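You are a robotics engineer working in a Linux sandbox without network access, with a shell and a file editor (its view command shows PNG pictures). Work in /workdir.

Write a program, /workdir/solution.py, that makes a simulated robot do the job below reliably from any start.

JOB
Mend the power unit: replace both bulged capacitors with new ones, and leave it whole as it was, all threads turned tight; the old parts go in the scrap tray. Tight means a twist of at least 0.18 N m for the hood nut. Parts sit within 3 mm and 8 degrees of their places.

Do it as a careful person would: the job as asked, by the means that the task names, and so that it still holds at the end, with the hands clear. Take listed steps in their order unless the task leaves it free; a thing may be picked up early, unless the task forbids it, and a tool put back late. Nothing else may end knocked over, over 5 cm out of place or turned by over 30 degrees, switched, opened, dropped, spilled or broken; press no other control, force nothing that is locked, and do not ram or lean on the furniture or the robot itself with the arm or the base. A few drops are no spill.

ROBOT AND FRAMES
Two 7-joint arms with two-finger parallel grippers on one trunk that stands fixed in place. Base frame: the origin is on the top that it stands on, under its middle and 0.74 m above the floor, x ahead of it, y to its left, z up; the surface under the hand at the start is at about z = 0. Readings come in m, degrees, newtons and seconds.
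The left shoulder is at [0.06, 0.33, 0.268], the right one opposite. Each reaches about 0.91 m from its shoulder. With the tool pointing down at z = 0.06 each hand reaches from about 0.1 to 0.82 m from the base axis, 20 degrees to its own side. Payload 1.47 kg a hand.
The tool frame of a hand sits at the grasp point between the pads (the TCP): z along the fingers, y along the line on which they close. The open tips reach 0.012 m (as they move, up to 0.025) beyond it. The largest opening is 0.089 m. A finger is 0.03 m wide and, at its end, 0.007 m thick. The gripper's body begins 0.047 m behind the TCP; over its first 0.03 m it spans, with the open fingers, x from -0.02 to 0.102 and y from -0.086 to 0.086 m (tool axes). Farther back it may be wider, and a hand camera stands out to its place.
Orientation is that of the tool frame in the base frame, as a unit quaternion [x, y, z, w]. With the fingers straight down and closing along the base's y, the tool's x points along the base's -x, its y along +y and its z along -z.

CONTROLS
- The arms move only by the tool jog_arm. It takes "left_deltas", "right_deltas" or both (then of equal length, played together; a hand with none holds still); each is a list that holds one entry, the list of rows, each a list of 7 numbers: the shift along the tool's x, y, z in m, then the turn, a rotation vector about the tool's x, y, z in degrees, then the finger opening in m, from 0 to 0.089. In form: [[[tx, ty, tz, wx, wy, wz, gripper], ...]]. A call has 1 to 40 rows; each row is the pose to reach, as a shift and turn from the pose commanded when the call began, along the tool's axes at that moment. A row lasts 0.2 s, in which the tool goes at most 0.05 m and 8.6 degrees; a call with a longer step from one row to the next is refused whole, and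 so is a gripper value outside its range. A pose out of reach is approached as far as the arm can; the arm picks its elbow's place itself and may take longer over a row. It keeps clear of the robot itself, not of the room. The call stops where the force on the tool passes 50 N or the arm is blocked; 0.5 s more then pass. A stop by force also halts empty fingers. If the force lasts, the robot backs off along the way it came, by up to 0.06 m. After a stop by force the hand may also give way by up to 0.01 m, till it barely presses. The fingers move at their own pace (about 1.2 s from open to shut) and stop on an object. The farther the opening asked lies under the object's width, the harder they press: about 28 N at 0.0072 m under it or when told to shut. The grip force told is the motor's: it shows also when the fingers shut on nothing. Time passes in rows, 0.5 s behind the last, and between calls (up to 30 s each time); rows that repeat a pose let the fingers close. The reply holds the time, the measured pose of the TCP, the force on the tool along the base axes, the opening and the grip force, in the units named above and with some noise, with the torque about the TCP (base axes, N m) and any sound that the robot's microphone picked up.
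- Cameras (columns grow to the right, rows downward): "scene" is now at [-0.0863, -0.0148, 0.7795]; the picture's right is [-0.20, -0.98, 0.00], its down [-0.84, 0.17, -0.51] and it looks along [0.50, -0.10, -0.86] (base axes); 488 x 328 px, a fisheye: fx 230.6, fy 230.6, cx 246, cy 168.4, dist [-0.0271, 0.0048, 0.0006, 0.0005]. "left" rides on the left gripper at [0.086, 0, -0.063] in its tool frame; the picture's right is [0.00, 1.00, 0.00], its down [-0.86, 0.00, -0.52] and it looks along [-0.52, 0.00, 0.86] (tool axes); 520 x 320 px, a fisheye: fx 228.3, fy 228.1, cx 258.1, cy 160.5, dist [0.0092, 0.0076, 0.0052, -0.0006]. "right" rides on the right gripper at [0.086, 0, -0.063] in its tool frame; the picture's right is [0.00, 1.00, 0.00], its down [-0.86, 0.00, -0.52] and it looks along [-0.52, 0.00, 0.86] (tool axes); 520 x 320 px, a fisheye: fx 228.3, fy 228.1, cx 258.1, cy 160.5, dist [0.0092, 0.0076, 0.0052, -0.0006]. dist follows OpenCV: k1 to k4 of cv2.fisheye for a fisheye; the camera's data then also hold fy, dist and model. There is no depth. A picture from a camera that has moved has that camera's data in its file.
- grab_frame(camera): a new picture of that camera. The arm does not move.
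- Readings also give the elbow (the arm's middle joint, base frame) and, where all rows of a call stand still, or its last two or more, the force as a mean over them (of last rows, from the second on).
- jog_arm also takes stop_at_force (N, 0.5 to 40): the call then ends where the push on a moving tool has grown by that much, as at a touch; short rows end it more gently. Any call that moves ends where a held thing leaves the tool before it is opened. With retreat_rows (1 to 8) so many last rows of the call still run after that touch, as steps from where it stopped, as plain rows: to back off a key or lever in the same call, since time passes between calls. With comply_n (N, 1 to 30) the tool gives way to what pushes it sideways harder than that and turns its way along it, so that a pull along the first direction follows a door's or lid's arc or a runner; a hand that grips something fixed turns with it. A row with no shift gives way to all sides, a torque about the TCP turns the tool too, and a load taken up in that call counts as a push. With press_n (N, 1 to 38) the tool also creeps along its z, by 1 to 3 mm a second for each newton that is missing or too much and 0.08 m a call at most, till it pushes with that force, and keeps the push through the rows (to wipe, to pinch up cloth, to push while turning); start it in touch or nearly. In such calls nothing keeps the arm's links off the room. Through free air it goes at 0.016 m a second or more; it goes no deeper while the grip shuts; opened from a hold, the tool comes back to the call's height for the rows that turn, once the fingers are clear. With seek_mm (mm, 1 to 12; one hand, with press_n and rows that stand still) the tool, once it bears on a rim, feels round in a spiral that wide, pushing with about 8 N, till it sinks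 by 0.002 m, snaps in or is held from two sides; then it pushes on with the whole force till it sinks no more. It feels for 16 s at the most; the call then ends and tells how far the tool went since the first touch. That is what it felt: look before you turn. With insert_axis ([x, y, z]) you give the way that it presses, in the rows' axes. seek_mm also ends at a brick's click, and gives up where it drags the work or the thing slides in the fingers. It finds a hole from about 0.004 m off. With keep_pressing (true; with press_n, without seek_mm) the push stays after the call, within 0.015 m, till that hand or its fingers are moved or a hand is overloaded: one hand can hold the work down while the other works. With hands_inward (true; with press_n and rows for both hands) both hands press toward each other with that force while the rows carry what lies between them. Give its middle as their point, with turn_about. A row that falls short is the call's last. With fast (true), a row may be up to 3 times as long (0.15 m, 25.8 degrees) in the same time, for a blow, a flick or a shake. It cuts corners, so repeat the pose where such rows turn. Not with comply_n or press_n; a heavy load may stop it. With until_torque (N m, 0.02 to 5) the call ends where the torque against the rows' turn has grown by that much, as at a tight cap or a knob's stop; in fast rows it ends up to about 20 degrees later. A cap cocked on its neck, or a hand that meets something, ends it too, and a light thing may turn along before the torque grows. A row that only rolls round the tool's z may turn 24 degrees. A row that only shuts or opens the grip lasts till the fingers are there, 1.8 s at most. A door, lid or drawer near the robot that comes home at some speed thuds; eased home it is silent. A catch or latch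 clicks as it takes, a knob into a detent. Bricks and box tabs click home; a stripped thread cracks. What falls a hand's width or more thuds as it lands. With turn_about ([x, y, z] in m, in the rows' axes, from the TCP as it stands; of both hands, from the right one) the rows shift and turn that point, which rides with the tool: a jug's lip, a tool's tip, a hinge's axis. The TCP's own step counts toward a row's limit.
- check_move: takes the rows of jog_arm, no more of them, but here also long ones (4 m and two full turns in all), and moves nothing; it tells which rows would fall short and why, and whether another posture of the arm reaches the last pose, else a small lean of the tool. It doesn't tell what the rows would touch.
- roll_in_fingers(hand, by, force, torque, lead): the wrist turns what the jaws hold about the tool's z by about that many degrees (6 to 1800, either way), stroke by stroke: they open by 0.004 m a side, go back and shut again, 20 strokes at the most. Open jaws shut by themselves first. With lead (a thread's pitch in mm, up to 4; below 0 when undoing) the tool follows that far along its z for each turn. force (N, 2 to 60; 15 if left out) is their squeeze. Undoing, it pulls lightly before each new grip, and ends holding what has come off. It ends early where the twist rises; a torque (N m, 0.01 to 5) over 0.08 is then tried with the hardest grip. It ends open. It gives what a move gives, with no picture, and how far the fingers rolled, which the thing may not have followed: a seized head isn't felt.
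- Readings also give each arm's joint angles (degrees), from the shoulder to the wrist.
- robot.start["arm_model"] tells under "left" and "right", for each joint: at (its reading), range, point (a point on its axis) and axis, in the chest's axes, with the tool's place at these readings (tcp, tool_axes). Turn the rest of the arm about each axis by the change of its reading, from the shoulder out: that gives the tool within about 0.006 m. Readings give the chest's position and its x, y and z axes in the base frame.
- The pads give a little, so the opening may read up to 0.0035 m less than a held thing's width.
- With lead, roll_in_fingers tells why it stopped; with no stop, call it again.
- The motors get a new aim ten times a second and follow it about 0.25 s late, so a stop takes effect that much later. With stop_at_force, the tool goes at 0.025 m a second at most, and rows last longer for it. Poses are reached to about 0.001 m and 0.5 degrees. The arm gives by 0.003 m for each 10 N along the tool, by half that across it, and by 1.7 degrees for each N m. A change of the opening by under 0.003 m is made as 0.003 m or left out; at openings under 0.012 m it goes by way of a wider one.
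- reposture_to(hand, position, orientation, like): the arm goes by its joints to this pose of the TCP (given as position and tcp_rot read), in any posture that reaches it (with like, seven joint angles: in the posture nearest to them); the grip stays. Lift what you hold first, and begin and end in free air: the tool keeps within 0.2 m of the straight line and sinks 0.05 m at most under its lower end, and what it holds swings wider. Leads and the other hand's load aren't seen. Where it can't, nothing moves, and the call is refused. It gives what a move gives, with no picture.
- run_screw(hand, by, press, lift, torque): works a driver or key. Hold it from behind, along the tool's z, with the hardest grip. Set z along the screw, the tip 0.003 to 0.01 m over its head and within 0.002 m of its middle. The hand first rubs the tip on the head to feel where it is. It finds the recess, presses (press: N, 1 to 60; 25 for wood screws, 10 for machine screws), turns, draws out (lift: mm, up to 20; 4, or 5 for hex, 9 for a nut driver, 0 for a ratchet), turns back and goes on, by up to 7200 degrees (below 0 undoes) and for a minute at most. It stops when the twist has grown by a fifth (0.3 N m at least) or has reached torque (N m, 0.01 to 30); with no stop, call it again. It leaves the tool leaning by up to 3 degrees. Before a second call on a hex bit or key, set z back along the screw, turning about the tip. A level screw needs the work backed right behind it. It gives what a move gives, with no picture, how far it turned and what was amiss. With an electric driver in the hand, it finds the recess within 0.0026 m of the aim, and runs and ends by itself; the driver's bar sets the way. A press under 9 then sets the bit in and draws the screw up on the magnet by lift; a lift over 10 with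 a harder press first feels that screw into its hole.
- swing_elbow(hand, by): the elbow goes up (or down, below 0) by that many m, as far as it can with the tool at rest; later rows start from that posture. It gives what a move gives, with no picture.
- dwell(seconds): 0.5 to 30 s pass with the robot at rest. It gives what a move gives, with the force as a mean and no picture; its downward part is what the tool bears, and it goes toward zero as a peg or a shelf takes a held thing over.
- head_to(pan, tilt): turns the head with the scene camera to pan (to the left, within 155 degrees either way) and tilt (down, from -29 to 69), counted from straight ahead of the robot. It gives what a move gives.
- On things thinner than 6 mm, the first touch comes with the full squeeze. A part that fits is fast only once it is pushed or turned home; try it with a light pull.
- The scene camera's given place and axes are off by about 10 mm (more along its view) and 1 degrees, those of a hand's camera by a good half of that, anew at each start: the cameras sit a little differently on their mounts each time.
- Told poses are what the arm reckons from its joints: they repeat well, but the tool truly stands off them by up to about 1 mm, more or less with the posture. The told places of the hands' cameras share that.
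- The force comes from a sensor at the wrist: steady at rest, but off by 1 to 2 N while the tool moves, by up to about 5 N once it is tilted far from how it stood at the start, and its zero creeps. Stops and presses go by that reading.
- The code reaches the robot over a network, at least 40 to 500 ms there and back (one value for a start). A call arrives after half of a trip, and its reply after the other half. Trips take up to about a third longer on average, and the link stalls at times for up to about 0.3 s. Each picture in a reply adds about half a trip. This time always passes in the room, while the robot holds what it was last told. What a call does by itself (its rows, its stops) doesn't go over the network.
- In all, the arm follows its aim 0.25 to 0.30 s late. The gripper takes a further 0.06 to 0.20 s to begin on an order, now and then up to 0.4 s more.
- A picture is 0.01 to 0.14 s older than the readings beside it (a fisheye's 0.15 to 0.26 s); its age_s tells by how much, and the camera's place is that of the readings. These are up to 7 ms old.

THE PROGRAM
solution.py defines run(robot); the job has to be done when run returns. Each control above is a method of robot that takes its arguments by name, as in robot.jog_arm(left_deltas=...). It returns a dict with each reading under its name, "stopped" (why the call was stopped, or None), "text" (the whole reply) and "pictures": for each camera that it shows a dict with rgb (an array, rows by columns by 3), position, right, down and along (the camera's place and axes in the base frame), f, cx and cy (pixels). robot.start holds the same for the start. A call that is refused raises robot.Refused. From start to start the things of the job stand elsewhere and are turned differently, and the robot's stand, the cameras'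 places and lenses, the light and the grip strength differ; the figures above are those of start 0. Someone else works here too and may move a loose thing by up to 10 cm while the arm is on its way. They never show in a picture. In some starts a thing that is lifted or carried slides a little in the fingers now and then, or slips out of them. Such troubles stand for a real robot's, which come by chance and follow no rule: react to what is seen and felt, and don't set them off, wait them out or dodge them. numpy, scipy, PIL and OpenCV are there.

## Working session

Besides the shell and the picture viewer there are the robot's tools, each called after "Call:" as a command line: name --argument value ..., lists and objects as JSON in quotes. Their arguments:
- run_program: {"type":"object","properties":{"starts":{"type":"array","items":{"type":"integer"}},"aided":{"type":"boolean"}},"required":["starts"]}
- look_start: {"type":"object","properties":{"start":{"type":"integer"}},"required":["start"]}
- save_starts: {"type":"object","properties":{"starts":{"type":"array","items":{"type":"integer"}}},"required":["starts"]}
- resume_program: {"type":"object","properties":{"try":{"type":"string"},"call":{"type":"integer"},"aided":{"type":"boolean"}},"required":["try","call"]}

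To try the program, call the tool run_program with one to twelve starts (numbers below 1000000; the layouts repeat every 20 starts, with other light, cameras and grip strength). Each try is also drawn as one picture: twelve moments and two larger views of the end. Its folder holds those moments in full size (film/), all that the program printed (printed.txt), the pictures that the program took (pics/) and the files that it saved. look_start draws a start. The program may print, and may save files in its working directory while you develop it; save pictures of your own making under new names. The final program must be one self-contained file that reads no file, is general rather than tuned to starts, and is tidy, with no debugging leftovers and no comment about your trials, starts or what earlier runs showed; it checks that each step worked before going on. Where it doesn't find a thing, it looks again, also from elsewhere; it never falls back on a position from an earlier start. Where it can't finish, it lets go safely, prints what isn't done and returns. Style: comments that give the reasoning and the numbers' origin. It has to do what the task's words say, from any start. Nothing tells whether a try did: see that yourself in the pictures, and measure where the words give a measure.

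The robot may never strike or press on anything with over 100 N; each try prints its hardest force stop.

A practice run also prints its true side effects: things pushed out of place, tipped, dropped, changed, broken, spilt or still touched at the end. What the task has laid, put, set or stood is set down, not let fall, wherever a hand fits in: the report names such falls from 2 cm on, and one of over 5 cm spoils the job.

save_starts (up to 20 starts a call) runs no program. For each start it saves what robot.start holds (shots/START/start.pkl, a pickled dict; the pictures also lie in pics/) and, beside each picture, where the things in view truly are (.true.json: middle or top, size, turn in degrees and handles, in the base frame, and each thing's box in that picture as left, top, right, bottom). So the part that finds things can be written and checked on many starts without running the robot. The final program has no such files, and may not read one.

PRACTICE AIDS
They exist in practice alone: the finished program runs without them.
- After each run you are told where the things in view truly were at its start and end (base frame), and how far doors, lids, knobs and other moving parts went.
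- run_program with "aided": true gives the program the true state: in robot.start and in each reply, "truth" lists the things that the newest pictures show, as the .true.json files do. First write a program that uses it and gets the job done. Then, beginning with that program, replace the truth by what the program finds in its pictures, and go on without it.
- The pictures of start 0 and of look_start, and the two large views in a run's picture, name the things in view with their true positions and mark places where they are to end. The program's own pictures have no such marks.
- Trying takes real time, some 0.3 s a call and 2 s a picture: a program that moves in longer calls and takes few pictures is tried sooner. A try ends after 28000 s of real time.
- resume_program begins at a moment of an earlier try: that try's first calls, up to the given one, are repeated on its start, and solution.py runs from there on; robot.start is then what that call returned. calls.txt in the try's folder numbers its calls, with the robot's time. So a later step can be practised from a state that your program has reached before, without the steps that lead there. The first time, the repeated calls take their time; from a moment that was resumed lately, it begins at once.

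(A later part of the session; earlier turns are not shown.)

```bash
cd /workdir; sed -n 1,420p src/s5_job.py
```

```text
# ---------------------------------------------------------------------------- the job

# A part that is looked for.  height: of its top over what it lies on; step: between the yaws
# that a search tries.  If it comes off the unit, also blocks: the room it takes; seat: its top's
# pose there; above: of the grasp point over its top; width: between the shut fingers; opening: of
# the fingers as they come down round it; rest: where it waits, on the free left of the mat; room:
# half size needed there; asides: of the grasp point towards the camera, the usual one first (with
# which the picture takes in the bar's near end).
Part = namedtuple('Part', 'name shape height step blocks seat above width opening rest room asides', defaults=[None] * 7 + [[0]])
NUTS = [Part(name, NUT, NUT_H, 180, nut_blocks, Pose([0, stud, HOOD_Z + NUT_H]), 0.0145, 2 * NUT_R, 0.040, (x, 0.296), (0.03, 0.03),
             (0, 0.008, -0.008))
        for name, stud, x in zip(('left nut', 'right nut'), STUDS, (-0.055, 0.045))]
HOOD_PART = Part('hood', HOOD, HOOD_H, 3, hood_blocks, Pose([0, 0, HOOD_Z]), 0.028, 0.016, 0.040, (-0.005, 0.205), (0.066, 0.117))
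BAR_PART = Part('clamp bar', BAR, BAR_H, 2, bar_blocks, Pose([0, 0, BAR_Z]), 0.0187, 0.016, 0.032, (-0.005, 0.336), (0.016, 0.11),
                (0.018, 0, 0.035, -0.018, 0.05, -0.035, -0.05, 0.07, -0.07))
TRAY_PART = Part('tray', TRAY, TRAY_Z - MAT_Z, 5)
HOLDER_PART = Part('holder', HOLDER, HOLDER_Z - MAT_Z, 5)

TRAVEL_Z = 0.135                 # keeps the fingertips 13 mm over the handle, the highest thing
THREAD = 0.006                   # length over which a nut engages
SEATED = 0.0025                  # a load this near its seat's height is home
STROKE = 270.0                   # of the wrist, when it turns a nut
TIGHT = 0.24                     # N m read at the wrist: the 0.18 asked for, and thrice the reading's noise
LEANING_YAWS = (150, 135, 120, 105)          # leaning far, the hand must point away from the trunk
CAP_ABOVE = 0.022                # grasp point over a standing capacitor's middle
# With its stripe up, to either side, or down.  The stripe's edge is easily taken for the body's,
# so each group is searched by itself.
LYING_GROUPS = [[lying(towards, roll) for towards in range(0, 180, 10) for roll in rolls]
                for rolls in ((0, 25, -25), (50, 72, 95), (-50, -72, -95), (180,))]
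STANDING_TURNS = [turn('z', yaw) for yaw in range(0, 360, 15)]
UPENDED_TURNS = [R @ turn('x', 180) for R in STANDING_TURNS]


def slope(part):
    """Of its axis from the upright, whichever end is up."""
    return np.degrees(np.arccos(min(abs(part.R[2, 2]), 1)))


def stands(part):
    """On either end."""
    return slope(part) < 45


def upright(part):
    return part.R[2, 2] > 0.7


class Job:
    def __init__(self, robot):
        self.robot, self.arm = robot, Arm(robot, 'left')
        self.told_mount = self.arm.pose.inverse() @ camera_pose(robot.start['pictures']['left'])
        self.mount, self.offset = self.told_mount, Pose()
        self.unit = None         # level pose at table height; y runs along the row of sockets
        self.site = None         # where the unit first stood; the mat and the leaflet go by this
        self.hood_seat = HOOD_PART.seat                                 # in the unit's frame
        self.filled, self.bulged = set(SOCKETS), []
        self.tray = self.holder = None
        self.scrapped = 0.0      # share of the tray's floor that was covered at the last count
        self.loose = {}          # last known pose of each part that is off its seat, by name
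        self.load = self.held = None                                    # name, and pose in the tool's frame
        self.haven = None        # (point, yaw) where the load can be put back
        self.moves = []          # (place, move) of what has been tried since the last grip

    # ------------------------------------------------------------------------ looking

    def view_of(self, picture):
        tool = self.offset.inverse() @ camera_pose(picture) @ self.told_mount.inverse()
        return View(picture, tool, self.mount, self.arm.width)

    def look(self):
        return self.view_of(self.robot.grab_frame(camera='left')['pictures']['left'])

    def travel(self, goal, opening=None, over=TRAVEL_Z, exact=False):
        """Up, across at a safe height, and down to the goal."""
        here, route = self.arm.aim, []
        if here.p[2] < over - 0.002:
            route.append(here._replace(p=at_height(here.p, over)))
        across = [at_height(end.p, max(over, end.p[2])) for end in (here, goal)]
        if self.site and apart(*across) > 0.12:
            # A turning hand needs 0.07 m of room in front of the leaflet.
            for end, stance in zip(across, (here, goal)):
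                if self.site.local(end)[0] > LEAFLET_X - 0.07:
                    route.append(stance._replace(p=self.site([0.05, *self.site.local(end)[1:]])))
        route.append(goal._replace(p=across[1]))
        if goal.p[2] > over - 0.012:
            self.arm.go(*route, goal, opening=opening, exact=exact)
        else:
            self.arm.go(*route, opening=opening)
            self.arm.descend(goal, exact)

    def look_at(self, point, yaw=None, z=TRAVEL_Z, size=0.0):
        """A picture with the point nearly under the camera, clear of the fingers and their shade.

        The picture ends just behind the camera, so a thing of some size is put further forward."""
        yaw = self.side_yaw(point) if yaw is None else yaw
        height = z + 0.063 - point[2]
        ahead = turn('z', yaw) @ [0.086 - max(0.22 * height, size - 0.2 * height), 0, 0]
        with suppress(FellShort):                                       # a picture from nearby serves too
            self.travel(Stance(self.within_reach(at_height(point, z) + ahead), yaw))
        return self.look()

    def side_yaw(self, point):
        """Camera towards the robot's right, as for all work in the unit, or as near that as it goes."""
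        return self.arm.easy_yaw(point, self.site.yaw + 90, spread=120)

    def within_reach(self, point):
        """The nearest place where the left hand can point down, clear of leaflet and right arm."""
        x, y, z = self.site.local(point)
        if x > 0.08 and abs(y) < 0.33:
            point = self.site([0.08, y, z])
        for shoulder, least, most in ((SHOULDERS['right'], 0.18, np.inf), (SHOULDERS['left'], 0.23, 0.68)):
            out = (point - shoulder) * [1, 1, 0]
            point = point + out * (np.clip(np.linalg.norm(out), least, most) / np.linalg.norm(out) - 1)
        return point

    def places_round(self, near):
        """Where to look for a thing that is not just where it was expected, the nearest first."""
        grid = [self.site([x, y, near[2]]) for x in (-0.02, -0.16) for y in np.arange(-0.45, 0.46, 0.15)]
        places = [near + self.site.R @ [0, y, 0] for y in (0, -0.1, 0.1)] + sorted(grid, key=lambda p: apart(p, near))
        return [place for place in places if apart(self.within_reach(place), place) < 0.1]

    def over_unit(self, point, margin=0.006):
        return np.all(np.abs(self.unit.local(point)[:2]) < np.add([0.069, 0.122], margin))

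    def on_mat(self, point, margin):
        return np.all(np.abs(self.site.local(point)[:2]) < np.add([MAT_FRONT, MAT_SIDE], margin))

    def in_tray(self, point):
        return np.all(np.abs(self.tray.local(point)[:2]) < [0.046, 0.063])

    def floors(self, point, margin):
        """Heights that a thing within margin of the point can rest on."""
        heights, hood = [], self.loose.get(HOOD_PART.name)
        if not self.over_unit(point, -margin):
            heights += [MAT_Z] if self.on_mat(point, -margin) else [MAT_Z, 0.0]
        if self.over_unit(point, margin):
            heights += [BOARD_Z, BOARD_Z + CAP_H] if hood else [HOOD_Z]
        if hood and over(point, hood_blocks(hood), margin):
            heights += [MAT_Z + HOOD_H]
        return heights

    def at_rest(self, part, pose):
        """Where a part that was let go ends up.  Beside the unit it lies flat, or a nut on its rim.

        The hand's height is not to be trusted for that: the part may have slid in the fingers."""
        if self.over_unit(pose.p):
            return pose
        floor = min(self.floors(pose.p, 0), key=lambda z: abs(z + part.height - pose.p[2]))
        return Pose(at_height(pose.p, floor + part.height), turn('z', pose.yaw) if stands(pose) else lying(heading(pose.R[:, 2])))

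    def known_pose(self, part):
        return self.loose.get(part.name) or self.unit @ part.seat

    def seated(self, part, pose):
        """A nut counts as soon as it is on its stud."""
        offset = self.unit.local(pose.p) - part.seat.p
        if part.shape is NUT:
            return np.hypot(*offset[:2]) < 0.005 and abs(offset[2] - THREAD / 2) < 0.007 and slope(pose) < 15
        return np.linalg.norm(offset) < 0.003 and abs(wrap(pose.yaw - self.unit.yaw, 180)) < 2

    def lies_clear(self, part, pose):
        """Flat beside the unit.  A nut may also be on its rim, but needs room all round."""
        if self.over_unit(pose.p) or pose.p[2] > MAT_Z + part.height + 0.004:
            return False
        if part.shape is NUT:
            return not 12 < slope(pose) < 75 and not over(pose.p, self.blocks(part.name), 0.03)
        return slope(pose) < 5

    def astray(self, part, pose):
        """Of a part that comes off the unit: whether it is neither on its seat nor laid down."""
        return bool(part.seat) and not self.seated(part, pose) and not self.lies_clear(part, pose)

    def close_look(self, part, guess):
        """The match for a part within about a centimetre of the guess, and a view of it."""
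        shape, z = part.shape, max(TRAVEL_Z, guess.p[2] + 0.09)
        view = self.look_at(guess.p, z=z, size=shape.size)
        match = refine(view, shape, guess)
        if match.quality < 0.85:
            match = preferring(match, fit([view], shape, match.pose, rise=0.01, tilt=8))
        if shape in (NUT, BAR) and match.quality > 0.5 and (match.quality < 0.85 or self.astray(part, match.pose)):
            # It may lie up on something, which takes two views to tell.
            yaw = self.grip_yaws(part, match.pose)[0]
            views = [self.look_at(match.pose.p + turn('z', yaw) @ [0, y, 0], yaw, z, shape.size) for y in (0.035, -0.035)]
            match, view = fit(views, shape, match.pose), views[0]
            if match.quality < 0.85:
                match = preferring(match, aslant(views, shape, match.pose))
            self.note('two views')
        self.note('locate', part.name, match.quality, match.pose.p * 1000, match.pose.yaw, match.pose.R[:, 2])
        return match, view

    def guesses_near(self, part, place):
        """What might be the part in a view of the place, the likeliest first."""
        view = self.look_at(place, z=0.16 + part.height, size=0.08)
        turns = [turn('z', yaw) for yaw in range(0, 180, part.step)]
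        turns += [lying(towards) for towards in range(0, 360, 15) if part.shape is NUT]
        guesses = []
        for floor in self.floors(place, 0.15):
            poses = [match.pose for match in scan(view, part.shape, at_height(place, floor + part.height), 0.15, turns)]
            poses = [pose for pose in poses if floor in self.floors(pose.p, part.shape.size)]
            guesses += [fit([view], part.shape, pose, tilt=0 if stands(pose) else 5) for pose in poses[:3]]
        return sorted(guesses, key=lambda match: -match.quality)

    def locate(self, part, expected):
        """Finds a part where it is expected, else round there; returns its pose and a close view.

        Other things may match by up to 0.7, so the search goes on till a clear find or to its end."""
        twins = [self.known_pose(nut) for nut in NUTS if part.shape is NUT and nut is not part]

        def wanted(match, quality):
            return match.quality > quality and all(apart(match.pose.p, twin.p) > 0.02 for twin in twins)

        first = self.at_rest(part, expected)
        if part is HOOD_PART and self.astray(part, expected):           # seen from well above its raised end
            first = hood_aslant(self.look_at(expected.p, z=0.24, size=PATCHES.size), expected).pose
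        finds = [self.close_look(part, first)]
        for place in [] if wanted(finds[0][0], 0.7 if stands(expected) else 0.62) else self.places_round(expected.p):
            for guess in [match for match in self.guesses_near(part, place) if wanted(match, 0.5)][:2]:
                if not any(wanted(match, 0.75) or np.linalg.norm(match.pose.p - guess.pose.p) < 0.004 for match, _ in finds):
                    finds.append(self.close_look(part, guess.pose))
            if any(wanted(match, 0.75) for match, _ in finds):
                break
        finds = [(match, view) for match, view in finds if wanted(match, 0.62)]
        if not finds:
            raise Trouble(f'the {part.name} is not to be found')
        (pose, _, _), view = max(finds, key=lambda find: find[0].quality)
        return pose @ Pose(R=turn('z', 180 * round(wrap(expected.yaw - pose.yaw) / 180))), view

    def locate_tray(self):
        """The first guess, here and for the holder, is its usual place on the mat."""
        pose, view = self.locate(TRAY_PART, self.tray or self.site @ Pose([0, -0.28, TRAY_Z]))
        self.tray = level(pose.p, pose.p[2], pose.yaw)
        return view

    def locate_holder(self):
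        pose, view = self.locate(HOLDER_PART, self.holder or self.site @ Pose([-0.08, -0.225, HOLDER_Z]))
        self.holder = level(pose.p, min(self.floors(pose.p, 0.02), key=lambda z: abs(z + HOLDER_PART.height - pose.p[2]))
                            + HOLDER_PART.height, pose.yaw)
        return view

    def blocks(self, taken=None):
        """All that is known to stand in the hand's way, but for the part that is or will be taken."""
        blocks = unit_blocks(self.unit, self.filled) + leaflet_blocks(self.site)
        blocks += (tray_blocks(self.tray) if self.tray else []) + (holder_blocks(self.holder) if self.holder else [])
        return blocks + [block for part in (*NUTS, HOOD_PART, BAR_PART) if part.name not in (taken, self.load)
                         for block in part.blocks(self.known_pose(part))]

    def note(self, *words):
        pass

    # ------------------------------------------------------------------------ the unit

    def find_unit(self):
        """Finds the hood, and from it both the unit and the true seat of the camera."""
        turns = [turn('z', yaw) for yaw in range(-90, 90, 3)]
        for y in (0.12, 0.28, -0.04):
            self.travel(Stance(np.array([0.36, y, 0.27]), 180.0))
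            view = self.look()
            # Uncalibrated, the camera's height is off by enough to matter to the vents' spacing.
            rough = [scan(view, HOOD, np.array([0.37, y, HOOD_Z + rise]), 0.16, turns)[0] for rise in np.linspace(-0.02, 0.02, 5)]
            match = best_of(fit([view], HOOD, guess.pose, rise=0.02, tilt=3) for guess in rough)
            self.note('hood', match.quality, match.pose.p * 1000, match.pose.yaw)
            if match.quality > 0.75:                                    # vents one step out match by 0.65
                break
        else:
            raise Trouble('the unit is not to be found')
        hood = level(match.pose.p, HOOD_Z, wrap(match.pose.yaw, 180))
        pictures, tools = [], []
        for x, y, yaw in ((0, 0, 255), (-0.03, 0.05, 180), (-0.03, -0.05, 180), (-0.04, 0, 90), (0.04, 0, 90)):
            self.travel(Stance(hood([x, y, 0.095]), hood.yaw + yaw))
            pictures.append(self.look().lens)
            tools.append(self.arm.pose)
        self.told_mount, self.offset = told_seat(tools, [camera_pose(picture) for picture in pictures])
        mount, hood, misfit = calibrate([self.view_of(picture) for picture in pictures], self.told_mount, hood)
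        self.note('told', self.told_mount.p * 1000, self.offset.p * 1000)
        self.note('calibrated', misfit, hood.p * 1000, hood.yaw, (mount.p - self.mount.p) * 1000)
        if misfit > 0.7:                                                # pixels; 0.2 to 0.4 is usual
            raise Trouble('the views of the hood do not agree')
        self.mount = mount
        self.unit = self.site = level(hood.p, 0, hood.yaw)

    def unit_face(self):
        """What shows of the unit just now, and where that is in the unit's frame."""
        return (BASE, Pose([0, 0, BASE_Z])) if HOOD_PART.name in self.loose else (HOOD, self.hood_seat)

    def sight_unit(self):
        """Measures the unit anew, wherever within 0.12 m it now stands."""
        shape, seat = self.unit_face()
        for rise in (0.13, 0.17, 0.13):
            face = self.unit @ seat
            view = self.look_at(face.p, 90 + self.unit.yaw, face.p[2] + rise, shape.size)
            match = refine(view, shape, face)
            self.note('sight', match.quality, (match.pose.p - face.p) * 1000, match.pose.yaw - face.yaw)
            if match.quality < 0.6:
                turns = [face.R @ turn('z', yaw) for yaw in range(-45, 46, 3)]
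                match = best_of(fit([view], shape, guess.pose) for guess in search(view, shape, face.p, 0.12, turns))
            if match.quality > 0.45:
                self.unit = match.pose @ seat.inverse()
                if match.quality > 0.55 and apart(match.pose.p, face.p) < 0.015:
                    return
        raise Trouble('the unit is not where it was')

    def check_unit(self, view):
        """Makes sure from a close view that the unit has not been moved, and follows a small shift."""
        shape, seat = self.unit_face()
        face = self.unit @ seat
        match = fit([view], shape, face, spin=2)
        shift = apart(match.pose.p, face.p)
        self.note('unit', match.quality, (match.pose.p - face.p) * 1000, match.pose.yaw - face.yaw)
        if match.quality < 0.25 or shift > 0.0025:
            raise Moved('the unit has moved')
        if match.quality > 0.5 and shift > 0.001:                       # less is within the view's error
            self.unit = match.pose @ seat.inverse()

    # ------------------------------------------------------------------------ taking and laying down

    def untried(self, thing, move):
        """Notes a move; False if it was made before on a thing in that place, so in vain."""
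        if any(move == earlier and apart(thing.p, place) < 0.006 for place, earlier in self.moves):
            return False
        self.moves.append((thing.p, move))
        return True

    def grip(self, name, pose, stance, width):
        """Down from above with open fingers, and shut; the width tells whether the part is there."""
        arm = self.arm
        if arm.feel(stance, 7) and arm.pose.p[2] > stance.p[2] + 0.004:
            raise Trouble('the fingers met something on the way down')
        arm.fingers(0)
        if not -0.004 < arm.width - width < 0.003:
            raise Trouble(f'the fingers closed on {arm.width:.3f} m instead of {width:.3f} m')
        arm.holding, self.load, self.haven = width, name, None
        self.held = arm.pose.inverse() @ pose
        self.held.p[1] = 0                                              # the closing fingers centre it
        self.moves.clear()

    def recheck(self, shape, view):
        """Finds the load in a picture: it may have slid or swung between the fingers.

        One view hardly tells a level shift from a slide down the fingers.  The grip is sure to
        about a millimetre, so more than that is taken for a slide."""
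        was = view.tool @ self.held
        shifted = fit([view], shape, was)
        slid = best_of(fit([view], shape, Pose(was.p - [0, 0, by], was.R), shift=0.0001, rise=0.003, tilt=3)
                       for by in np.arange(-0.002, 0.009, 0.002))
        match = preferring(shifted, slid) if apart(shifted.pose.p, was.p) < 0.0015 else preferring(slid, shifted)
        self.note('held', shifted.quality, (now := view.tool.inverse() @ shifted.pose).p * 1000, yaw_in_hand(now), 'was', self.held.p * 1000, yaw_in_hand(self.held),
                  'free', slid.quality, (free := view.tool.inverse() @ slid.pose).p * 1000, free.R[:2, 2] * 57.3, 'SLID' * (match is slid))
        if match.quality < (0.55 if shape is HOOD else 0.4):            # vents one step out still half match
            raise Trouble(f'the {self.load} does not sit in the fingers as it should')
        self.held = view.tool.inverse() @ match.pose

    def grip_yaws(self, part, pose):
        """Across a long part or a sloping nut; round a flat nut, any way."""
        arm = self.arm
        if part.shape is not NUT:
            return [arm.easy_yaw(pose.p, heading(pose.R[:, 1]), 180)]
        if slope(pose) < 12:
            return [arm.easy_yaw(pose.p, self.side_yaw(pose.p) + more) for more in (0, 90, -90, 180, 45, -45)]
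        yaw = heading(pose.R[:, 2]) + 180                               # so that a lean will bring its top up
        return [arm.easy_yaw(pose.p, yaw, 360 if abs(wrap(yaw - arm.middle_yaw(pose.p))) < WRIST_RANGE else 180)]

    def pick(self, part, pose, view):
        """Takes hold of a located part from above, where the fingers have room and have not failed before."""
        def grasp(pose, yaw, aside, beside):
            ahead, left, _ = turn('z', yaw).T
            along = ahead if part.shape is NUT else pose.R[:, 1] * np.sign(pose.R[:, 1] @ ahead)
            point = pose.p - aside * along + beside * left + [0, 0, part.above]
            if part is HOOD_PART:                                       # on a slope: where the handle leans, clear of the high side
                point += [*pose.R[:2, 2] * HANDLE_H / 2, np.hypot(*pose.R[:2, 2]) * (part.opening / 2 + 0.007)]
            return Stance(point, yaw)

        ways = [(yaw, aside, beside) for beside in (0, 0.0045, -0.0045) for aside in part.asides for yaw in self.grip_yaws(part, pose)]
        if not self.seated(part, pose):
            tips = pose.p[2] + part.above - REACH_OF_TIPS
            blocks = [block for block in self.blocks(part.name) + [mat_block(self.site)] if block.top.p[2] > tips]
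            ways.sort(key=lambda way: -room_for(grasp(pose, *way), part.opening, blocks, 0.005))
            ways = [next((way for way in ways if self.untried(pose, (round(way[0] / 20), *way[1:]))), ways[0])]
        yaw, *offsets = ways[0]
        self.travel(raised(grasp(pose, yaw, *offsets), 0.04), part.opening)
        close = self.look()
        match = preferring(fit([view, close], part.shape, pose), triangulate([view, close], part.shape, pose))
        self.note('pick', part.name, match.quality, match.pose.p * 1000, match.pose.yaw, match.pose.R[:, 2], yaw, offsets)
        # Someone may have moved it since the last picture.
        if fit([close], part.shape, match.pose).quality < 0.4 or match.quality < 0.5:
            raise Trouble(f'the {part.name} is no longer where it was seen')
        stance = grasp(match.pose, yaw if part.shape is NUT else yaw + wrap(match.pose.yaw - pose.yaw), *offsets)
        self.arm.descend(raised(stance, 0.025), exact=True)
        self.grip(part.name, match.pose, stance, part.width)
        self.note('gripped', self.held.p * 1000)

    def lower(self, stance, depth=0.004):
        """Lowers the load till it rests, at most depth under the stance; returns how much too high."""
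        self.arm.feel(raised(stance, -depth), 3.5, stride=0.002)
        return self.arm.pose.p[2] - stance.p[2]

    def release(self, opening, rise=0.05):
        """Opens the fingers and lifts them clear; returns where the load was left."""
        pose = self.arm.pose @ self.held
        self.load = None
        self.arm.fingers(opening)
        self.arm.go(raised(self.arm.aim, rise))
        return pose

    def lean_down(self, stances, blocks, opening):
        """Sets the load down at the first of the stances that the hand has room and reach for."""
        arm = self.arm
        for stance in stances:
            route = [Stance(at_height(stance.p, TRAVEL_Z), stance.yaw), raised(stance, 0.07)]
            if room_for(stance, opening, blocks) > 0.001 and arm.reaches(*route, stance):
                self.travel(route[0])
                arm.go(route[1])
                arm.descend(raised(stance, 0.012), exact=True)
                self.lower(stance)
                self.note('stood', stance.yaw, arm.pose.p[2] - stance.p[2], arm.force)
                pose = self.release(opening, 0.07)
                arm.go(route[0])
                return pose
        raise Trouble(f'there is no room to set the {self.load} down')

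    def let_go(self):
```

```bash
cd /workdir; sed -n 420,800p src/s5_job.py
```

```text
    def let_go(self):
        """After trouble: sets the load down, where it came from if it can, and lifts the hand clear."""
        arm = self.arm

        def carry_back():
            if arm.holding and self.haven and not arm.lift(max(arm.aim.p[2] + 0.005, 0.185)):
                self.travel(raised(stance_for(self.held, *self.haven), 0.014), over=0.185)

        def set_down():
            if arm.holding:
                arm.feel(arm.aim._replace(p=at_height(arm.aim.p, 0.02)), 4, stride=0.003)

        def open_and_rise():
            if self.load:
                self.loose[self.load], self.load = arm.pose @ self.held, None
            if arm.opening == 0:
                arm.fingers(min(arm.width + 0.010, 0.089))
            if arm.aim.p[2] < TRAVEL_Z:
                arm.go(arm.aim._replace(p=at_height(arm.aim.p, TRAVEL_Z)))
            if arm.aim.lean:
                arm.go(arm.aim._replace(lean=0.0))

        for stage in (carry_back, set_down, open_and_rise):
            try:
                stage()
            except (Trouble, self.robot.Refused) as trouble:
                print(f'letting go: {trouble}')

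    def free_spot(self, wish, half_x, half_y):
        """The bare place nearest to wish (a level pose on the mat) with room for a rectangle.

        Just off the mat, its edge would be in the fingers' way."""
        blocks = self.blocks()
        steps = sorted(((x, y) for x in np.arange(-0.09, 0.061, 0.005) for y in np.arange(-0.09, 0.091, 0.005)),
                       key=lambda step: np.hypot(*step))
        spots = [Pose(wish.p + self.site.R @ [x, y, 0], wish.R) for x, y in steps]
        spots = [spot for spot in spots if self.on_mat(spot.p, -0.01) == self.on_mat(spot.p, 0.035)
                 and apart(self.within_reach(spot.p), spot.p) < 0.001]
        for yaw in (90, 180):
            view = self.look_at(wish.p, self.site.yaw + yaw, 0.22)
            for spot in spots:
                if clearance(spot(rectangle(half_x, half_y, 0)), blocks) > 0 and plain(view, spot, half_x, half_y):
                    return spot
        raise Trouble('there is no room to lay a part down')

    # ------------------------------------------------------------------------ nuts, hood and bar

    def take_off(self, part):
        """Moves a part from the unit, or from where it fell, to a bare place on the mat."""
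        arm = self.arm
        spot = self.site @ level(part.rest, MAT_Z, 90)                  # turned across the unit's row
        pose = self.known_pose(part)
        if part.name in self.loose:
            # It may stay where it fell if it lies clear; a nut, only out of the hood's way.
            pose = self.loose[part.name] = self.locate(part, pose)[0]
            if self.lies_clear(part, pose) and (part.shape is not NUT or apart(pose.p, spot.p) < 0.03):
                return
        if not self.astray(part, pose) or clearance(spot(lattice(*part.room)).reshape(-1, 3), part.blocks(pose)) > 0.02:
            spot = self.free_spot(spot, *part.room)                     # unless the part itself hides the place
        if part.shape is NUT and self.seated(part, pose):
            self.unscrew(part)
        else:
            self.pick(part, *self.locate(part, pose))
        clear = STUD_Z + 0.004 + part.height + self.held.p[2] + part.shape.size * np.hypot(*self.held.R[:2, 2])
        if arm.lift(max(clear, arm.aim.p[2] + 0.005)):
            raise Trouble(f'the {part.name} does not come off')
        if part.shape is NUT:                                           # whichever way up it is
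            yaw = self.side_yaw(spot.p)
            stance = stance_for(self.held, spot.p + [0, 0, part.height], yaw, 0.0)
        else:
            yaw = arm.easy_yaw(spot.p, spot.yaw - yaw_in_hand(self.held))
            stance = stance_for(self.held, spot.p + [0, 0, part.height], yaw)
        self.travel(raised(stance, 0.014), over=max(TRAVEL_Z, clear + 0.01))
        self.lower(stance, MAT_Z + 0.004)
        self.note('laid', part.name, arm.pose.p[2] - stance.p[2])
        self.loose[part.name] = self.release(part.opening)

    def seat_stance(self, shape, seat):
        """Where the hand is when its load sits on the seat, which is given in the unit's frame."""
        goal = self.unit @ seat
        yaw = self.side_yaw(goal.p) if shape is NUT else self.arm.easy_yaw(goal.p, goal.yaw - yaw_in_hand(self.held))
        return stance_for(self.held, goal.p, yaw)

    def mate(self, shape, seat, entry, force):
        """Brings the load down on pins or studs, aiming by a new picture at each try.

        entry: how far above its seat it first meets them; force: what may be used on it."""
        arm = self.arm
        for _ in range(4):
            arm.go(raised(self.seat_stance(shape, seat), entry + 0.006))
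            view = self.look()
            self.recheck(shape, view)
            if shape is not HOOD:                                       # the hood hides the unit
                self.check_unit(view)
            stance = self.seat_stance(shape, seat)
            arm.go(raised(stance, entry + 0.003), exact=True)
            if self.push_home(stance, entry, force):
                return
            if arm.lift(stance.p[2] + entry + 0.006):
                break
        raise Trouble(f'the {self.load} does not go in')

    def push_home(self, stance, entry, force):
        """Down till the load is stopped; then a yielding push lets chamfers guide it.

        If it does not sink even so, it bears on a rim, and feels round for the hole."""
        arm = self.arm
        touch = self.lower(stance)
        self.note('touch', (arm.pose.p - stance.p) * 1000, arm.force)
        home = SEATED + max(touch - entry, 0)                           # an early touch: it hangs lower than was thought
        for first in (True, False):
            left = arm.pose.p[2] - stance.p[2]
            if left > home and (first or left < touch - 0.005):
                arm.press(force, 2.0, comply_n=1)
                self.note('pushed', (arm.pose.p - stance.p) * 1000, arm.force)
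            elif left > home:
                arm.press(force, 0.4, seek_mm=3)
                self.note('sought', (arm.pose.p - stance.p) * 1000, arm.force)
        return arm.pose.p[2] - stance.p[2] < home

    def upside_down(self):
        """Whether the flat nut in the fingers has its collar up."""
        view = self.look()
        collar = collar_shows(view, fit([view], NUT, view.tool @ self.held).pose)
        self.note('collar', collar)
        return collar > 1.3                                             # 0.4 to 0.8 without, 2.5 with

    def tip_over(self, nut):
        """Turns the held nut by nearly a quarter, from its face to its rim or from there upright.

        At a lean of 72 degrees and 22 mm up, the fingertips and the motor just clear the mat."""
        arm = self.arm
        if stands(arm.pose @ self.held):                                # 72 degrees would not do: start from -10
            pose = self.loose[nut.name] = self.release(nut.opening, 0.025)
            stance = Stance(pose.p + turn('z', arm.aim.yaw) @ [-0.005, 0, 0.0155], arm.aim.yaw, -10.0)
            arm.go(raised(stance, 0.025), exact=True)
            self.grip(nut.name, pose @ Pose([0, 0, -DISC_H], turn('x', 180)), stance, nut.width)
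        arm.go(arm.aim._replace(p=at_height(arm.aim.p, TRAVEL_Z)))
        spot = self.free_spot(self.site @ level([-0.03, 0.21], MAT_Z, 0), 0.04, 0.04)   # the hood has left it
        stances = [stance_for(self.held, spot.p, arm.easy_yaw(spot.p, yaw), 72.0) for yaw in (90, 75, 105, 60, 120, 135, 150)]
        stances = [stance._replace(p=at_height(stance.p, MAT_Z + 0.022)) for stance in stances]
        self.loose[nut.name] = self.lean_down(stances, self.blocks(), 0.036)

    def take_upright(self, part):
        """Picks a loose part up, the right way up."""
        for _ in range(7):
            pose, view = self.locate(part, self.loose[part.name])
            self.loose[part.name] = pose
            if not self.lies_clear(part, pose):
                self.take_off(part)
                continue
            self.pick(part, pose, view)
            if part.shape is not NUT or stands(pose) and not self.upside_down():
                self.haven = pose.p, self.arm.aim.yaw
                return
            self.tip_over(part)
        raise Trouble(f'the {part.name} cannot be turned upright')

    def put_back(self, part):
        """Sets a part on the studs again, the same way round as it was."""
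        if not self.lies_clear(part, self.loose[part.name]):            # an earlier try lost it on the way
            if self.is_back(part):
                return
            if not self.lies_clear(part, self.loose[part.name]):
                self.take_off(part)
        self.sight_unit()
        self.take_upright(part)
        seat = part.seat @ Pose([0, 0, THREAD * (part.shape is NUT)])   # a loose nut rests on the start of the thread
        entry = STUD_Z + part.height - seat.p[2]
        above = raised(self.seat_stance(part.shape, seat), entry + 0.014)
        self.travel(above, over=max(above.p[2], TRAVEL_Z + 0.005))
        self.mate(part.shape, seat, entry, 6)
        self.loose[part.name] = self.release(part.opening, 0.04)
        if not self.is_back(part):
            raise Trouble(f'the {part.name} is not in its place')

    def is_back(self, part):
        """Looks where the part is; if on its seat, it no longer counts as loose."""
        pose, _ = self.locate(part, self.loose[part.name])
        self.note('back', part.name, (self.unit.local(pose.p) - part.seat.p) * 1000, wrap(pose.yaw - self.unit.yaw, 180))
        self.loose[part.name] = pose
        if not self.seated(part, pose):
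            return False
        del self.loose[part.name]
        if part is HOOD_PART:
            self.hood_seat = self.unit.inverse() @ level(pose.p, HOOD_Z, self.unit.yaw + wrap(pose.yaw - self.unit.yaw, 180))
        return True

    def straddle(self, nut):
        """Brings the open fingers down round the nut on its stud; returns the grasp point."""
        arm = self.arm
        above = self.unit(nut.seat.p) + [0, 0, 0.045]
        self.travel(Stance(above, self.side_yaw(above)), nut.opening)
        self.check_unit(self.look())
        self.loose[nut.name] = self.unit @ nut.seat                     # so that it is looked for after any trouble
        stance = Stance(self.unit(nut.seat.p) + [0, 0, nut.above], arm.aim.yaw)
        arm.go(raised(stance, 0.024), exact=True)
        if arm.feel(stance, 7):
            raise Trouble('the fingers met something on the way down')
        return stance.p

    def wind_up(self, point, way):
        """Rows that open, roll back and shut on the nut, and the stance where the stroke ends.

        way is 1 to undo and -1 to do up; the stroke follows the thread's lead."""
        arm = self.arm
        start = Stance(point, arm.middle_yaw(point) - way * STROKE / 2)
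        end = Stance(point + [0, 0, way * STROKE / 360 * PITCH], start.yaw + way * STROKE)
        arm.holding = None
        return [(arm.aim, 0.034)] + arm.line(arm.aim, start, 0.034) + [(start, 0)], end

    def unscrew(self, nut):
        """Turns the nut off stroke by stroke, till a light pull finds it free; ends holding it."""
        arm = self.arm
        point = self.straddle(nut)
        for stroke in range(14):
            risen = stroke * STROKE / 360 * PITCH
            rows, end = self.wind_up(point + [0, 0, min(risen, THREAD - 0.0005)], 1)
            if arm.play(rows + arm.line(rows[-1][0], end, 0)) or abs(arm.width - nut.width) > 0.004:
                raise Trouble('the nut is not in the fingers')
            if risen > THREAD - PITCH:
                arm.holding, self.load, self.haven = nut.width, nut.name, None
                self.held = Pose([0, 0, nut.above], np.diag([-1.0, 1.0, -1.0]))
                if not arm.feel(raised(end, 0.006), 5, stride=0.0015):
                    return
        raise Trouble('the nut does not come free')

    def run_down(self, nut):
        """Turns the nut on stroke by stroke; returns whether it came tight."""
        arm = self.arm
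        point = self.straddle(nut) + [0, 0, 0.001]
        zero = arm.torque[2]
        for stroke in range(14):
            rows, end = self.wind_up(point, -1)
            if arm.play(rows) or abs(arm.width - nut.width) > 0.004:
                raise Trouble('the nut is not in the fingers')
            stopped = arm.play(arm.line(arm.aim, end, 0), until_torque=0.1)
            self.note('stroke', stroke, arm.aim.yaw - end.yaw, arm.force, arm.torque)
            if stopped and arm.aim.yaw - end.yaw > 45 and self.twist_home(zero) > TIGHT:
                return True
        return False

    def twist_home(self, zero):
        """Turns a seated nut on; returns the twist that three readings have reached.

        A stop lets the wrist spring back, so it goes in small steps without one.  The reading
        jitters, and swells and fades as the pads ride over the knurl; they slip at about
        0.4 N m, which spares the thread."""
        arm, twists = self.arm, [0, 0, 0]
        for _ in range(20):
            arm.play([(arm.aim._replace(yaw=arm.aim.yaw - 3), 0)] * 3)
            twists.append(arm.torque[2] - zero)
            if sorted(twists)[-3] > TIGHT + 0.04:
                break
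        self.note('twists', zero, twists[3:])
        return sorted(twists)[-3]

    def tighten(self, nut):
        """A crossed thread is tight too, so the fingertips then feel whether the nut is down."""
        arm = self.arm
        if nut.name in self.loose:
            self.put_back(nut)
        tight = self.run_down(nut)
        del self.loose[nut.name]
        down = arm.aim._replace(p=at_height(arm.aim.p, HOOD_Z + NUT_H + REACH_OF_TIPS))
        arm.fingers(nut.opening)
        arm.go(raised(down, 0.010))
        arm.fingers(0.014)
        proud = self.lower(down)
        self.note('proud', proud * 1000)
        arm.go(raised(down, 0.025))
        if not tight or proud > THREAD / 2:
            self.take_off(nut)
            raise Trouble(f'the {nut.name} did not run true on its thread')

    # ------------------------------------------------------------------------ loose capacitors

    def cap_in(self, views, point, reach):
        """The capacitor that best explains the views near the point, with its top the right way."""
        floors = [TRAY_FLOOR_Z] if self.in_tray(point) else [floor for floor in self.floors(point, 0.02) if floor <= MAT_Z]
        floors += [HOLDER_Z] * over(point, holder_blocks(self.holder), 0.012)
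        states = [(floor + CAP_R, turns) for floor in floors for turns in LYING_GROUPS]
        states += [(HOLDER_Z + CAP_H / 2, STANDING_TURNS), (floors[0] + CAP_H / 2, UPENDED_TURNS)]
        match = best_of(fit(views, CAP, search(view, CAP, at_height(point, z), reach, turns)[0].pose, rise=0.006, tilt=8)
                        for z, turns in states for view in views)
        cap = match.pose
        if stands(cap):
            return match
        # One end may lie up on something.
        across = np.cross(cap.R[:, 2], [0, 0, 1])
        tipped = [Rotation.from_rotvec(across * angle, degrees=True).as_matrix() @ cap.R for angle in (-14, 14, -28, 28)]
        tipped = [search(view, CAP, at_height(cap.p, floors[0] + CAP_R + abs(R[2, 2]) * CAP_H / 2), 0.008, [R])[0].pose
                  for R in tipped for view in views]
        match = best_of([match] + [fit(views, CAP, pose, rise=0.006, tilt=8) for pose in tipped])
        cap = match.pose
        self.note('free', match.quality, cap.p * 1000, cap.R[:, 2])
        if abs(cap.R[2, 2]) < np.sin(np.radians(10)):
            # A smaller slope cannot be told from above, and nothing here is thin enough to cause it.
            floor = min(floors, key=lambda floor: abs(floor + CAP_R - cap.p[2]))
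            cap = fit(views, CAP, Pose(at_height(cap.p, floor + CAP_R), lying(heading(cap.R[:, 2]), -heading(cap.R[2])))).pose
        ends = [pins_show(views, cap, end) for end in (-1, 1)]
        self.note('pins', ends)
        if ends[1] > ends[0]:
            cap = fit(views, CAP, cap @ Pose(R=turn('x', 180))).pose
        return match._replace(pose=cap)

    def cap_guesses(self, view, place):
        """What might be loose capacitors in a view, the likeliest first."""
        states = [(MAT_Z + CAP_R, [lying(towards, roll) for towards in range(0, 180, 15) for roll in (0, 60, -60, 180)], sum(LYING_GROUPS, [])),
                  (HOLDER_Z + CAP_H / 2, STANDING_TURNS[::3], STANDING_TURNS), (MAT_Z + CAP_H / 2, UPENDED_TURNS[::3], UPENDED_TURNS)]
        guesses, found = [], []
        for z, rough, fine in states:
            poses = [match.pose for match in scan(view, CAP, at_height(place, z), 0.15, rough) if self.could_be_loose(view, match.pose)][:8]
            poses += [search(view, CAP, pose.p, 0.008, fine)[0].pose for pose in poses]
            guesses += [fit([view], CAP, pose, rise=0.003, tilt=5) for pose in poses]
        for match in sorted(guesses, key=lambda match: -match.evidence):
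            if match.quality > 0.45 and all(apart(match.pose.p, other.pose.p) > 0.022 for other in found):
                found.append(match)
        return found

    def could_be_loose(self, view, cap):
        """Leaves out the dark fingers, the unit, the robot's trunk and what is out of reach, as the leaflet is."""
        sight = view.tool.local(cap.p) - self.mount.p
        return -sight[0] < 0.72 * sight[2] and not self.over_unit(cap.p) and np.hypot(*cap.p[:2]) > 0.13 \
            and apart(self.within_reach(cap.p), cap.p) < 0.05

    def loose_caps(self, bulged):
        """Looks further and further round; yields each find with a close view of it."""
        def order(cap):
            """First what looks the right kind; then what was last handled, or else stands ready."""
            unlike = looks_bulged([view], cap) != bulged
            return unlike, apart(cap.p, near) if 'capacitor' in self.loose else not self.in_holder(cap, 0.008)

        self.locate_tray()
        view, tried = self.locate_holder(), []
        near = at_height(self.loose.get('capacitor', self.holder).p, HOLDER_Z)
        for count, place in enumerate(self.places_round(near)):
            if count or apart(place, self.holder.p) > 0.02:
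                view = self.look_at(place, z=0.16)
            # What is in the tray stays there, unless it is a new one.
            guesses = [guess for guess in self.cap_guesses(view, place) if not self.in_tray(guess.pose.p)
                       or not bulged and guess.quality > 0.6 and looks_bulged([view], guess.pose) is False]
            self.note('guesses', [(round(g.quality, 2), round(g.evidence), np.round(g.pose.p * 1000), looks_bulged([view], g.pose)) for g in guesses])
            for guess in sorted(guesses, key=lambda guess: order(guess.pose))[:3]:
                if all(apart(point, guess.pose.p) > 0.01 for point in tried):
                    tried.append(guess.pose.p)
                    # Two close views at right angles give the whole pose, but one may be against the light.
                    views = [self.look_at(guess.pose.p, self.side_yaw(guess.pose.p) + more, 0.125) for more in (90, 0)]
                    match = self.cap_in(views, guess.pose.p, 0.02)
                    self.note('cap', match.quality, match.pose.p * 1000, match.pose.R[:, 2], match.pose.yaw, looks_bulged(views, match.pose))
                    # A shadow along a wall looks like one too, but would lie partly in the wall.
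                    if match.quality > 0.44 and looks_bulged(views, match.pose) == bulged and self.could_be_loose(views[1], match.pose) \
                            and clearance(match.pose(CAP_BODY), self.blocks()) > -0.005:
                        yield match._replace(quality=max(match.quality, (match.quality + guess.quality) / 2)), views[1]

    def find_loose(self, bulged):
        """A loose capacitor, old or new, and the blocks round it.

        Shadows match by up to 0.55, and so may a capacitor in shade: such a find is the last resort.
        So is a standing one that the fingers could not get at, for the other may be in their way."""
        finds = []
        for (cap, quality, _), view in self.loose_caps(bulged):
            if stands(cap) and any(apart(cap.p, place) < 0.006 for place, _ in self.moves):
                quality = min(quality, 0.59)
            if quality > 0.5:
                finds.append((quality, cap, view))
            if quality > 0.6:
                break
        if not finds:
            raise Trouble('no such capacitor is to be found')
        _, cap, view = max(finds, key=lambda find: find[0])
        if upright(cap):                                                # its stripe does not show from above
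            cap = turned_to(cap, self.side_yaw(cap.p) + 180)
        self.loose['capacitor'] = cap
        others = [other.pose for other in self.cap_guesses(view, cap.p) if apart(other.pose.p, cap.p) > 0.02 and other.quality > 0.7]
        return cap, self.blocks() + [cap_block(other) for other in others]

    def in_holder(self, cap, within=0.004):
        return upright(cap) and any(apart(cap.p, self.holder([0, y, 0])) < within for y in HOLES)

    def take_standing(self, cap):
```

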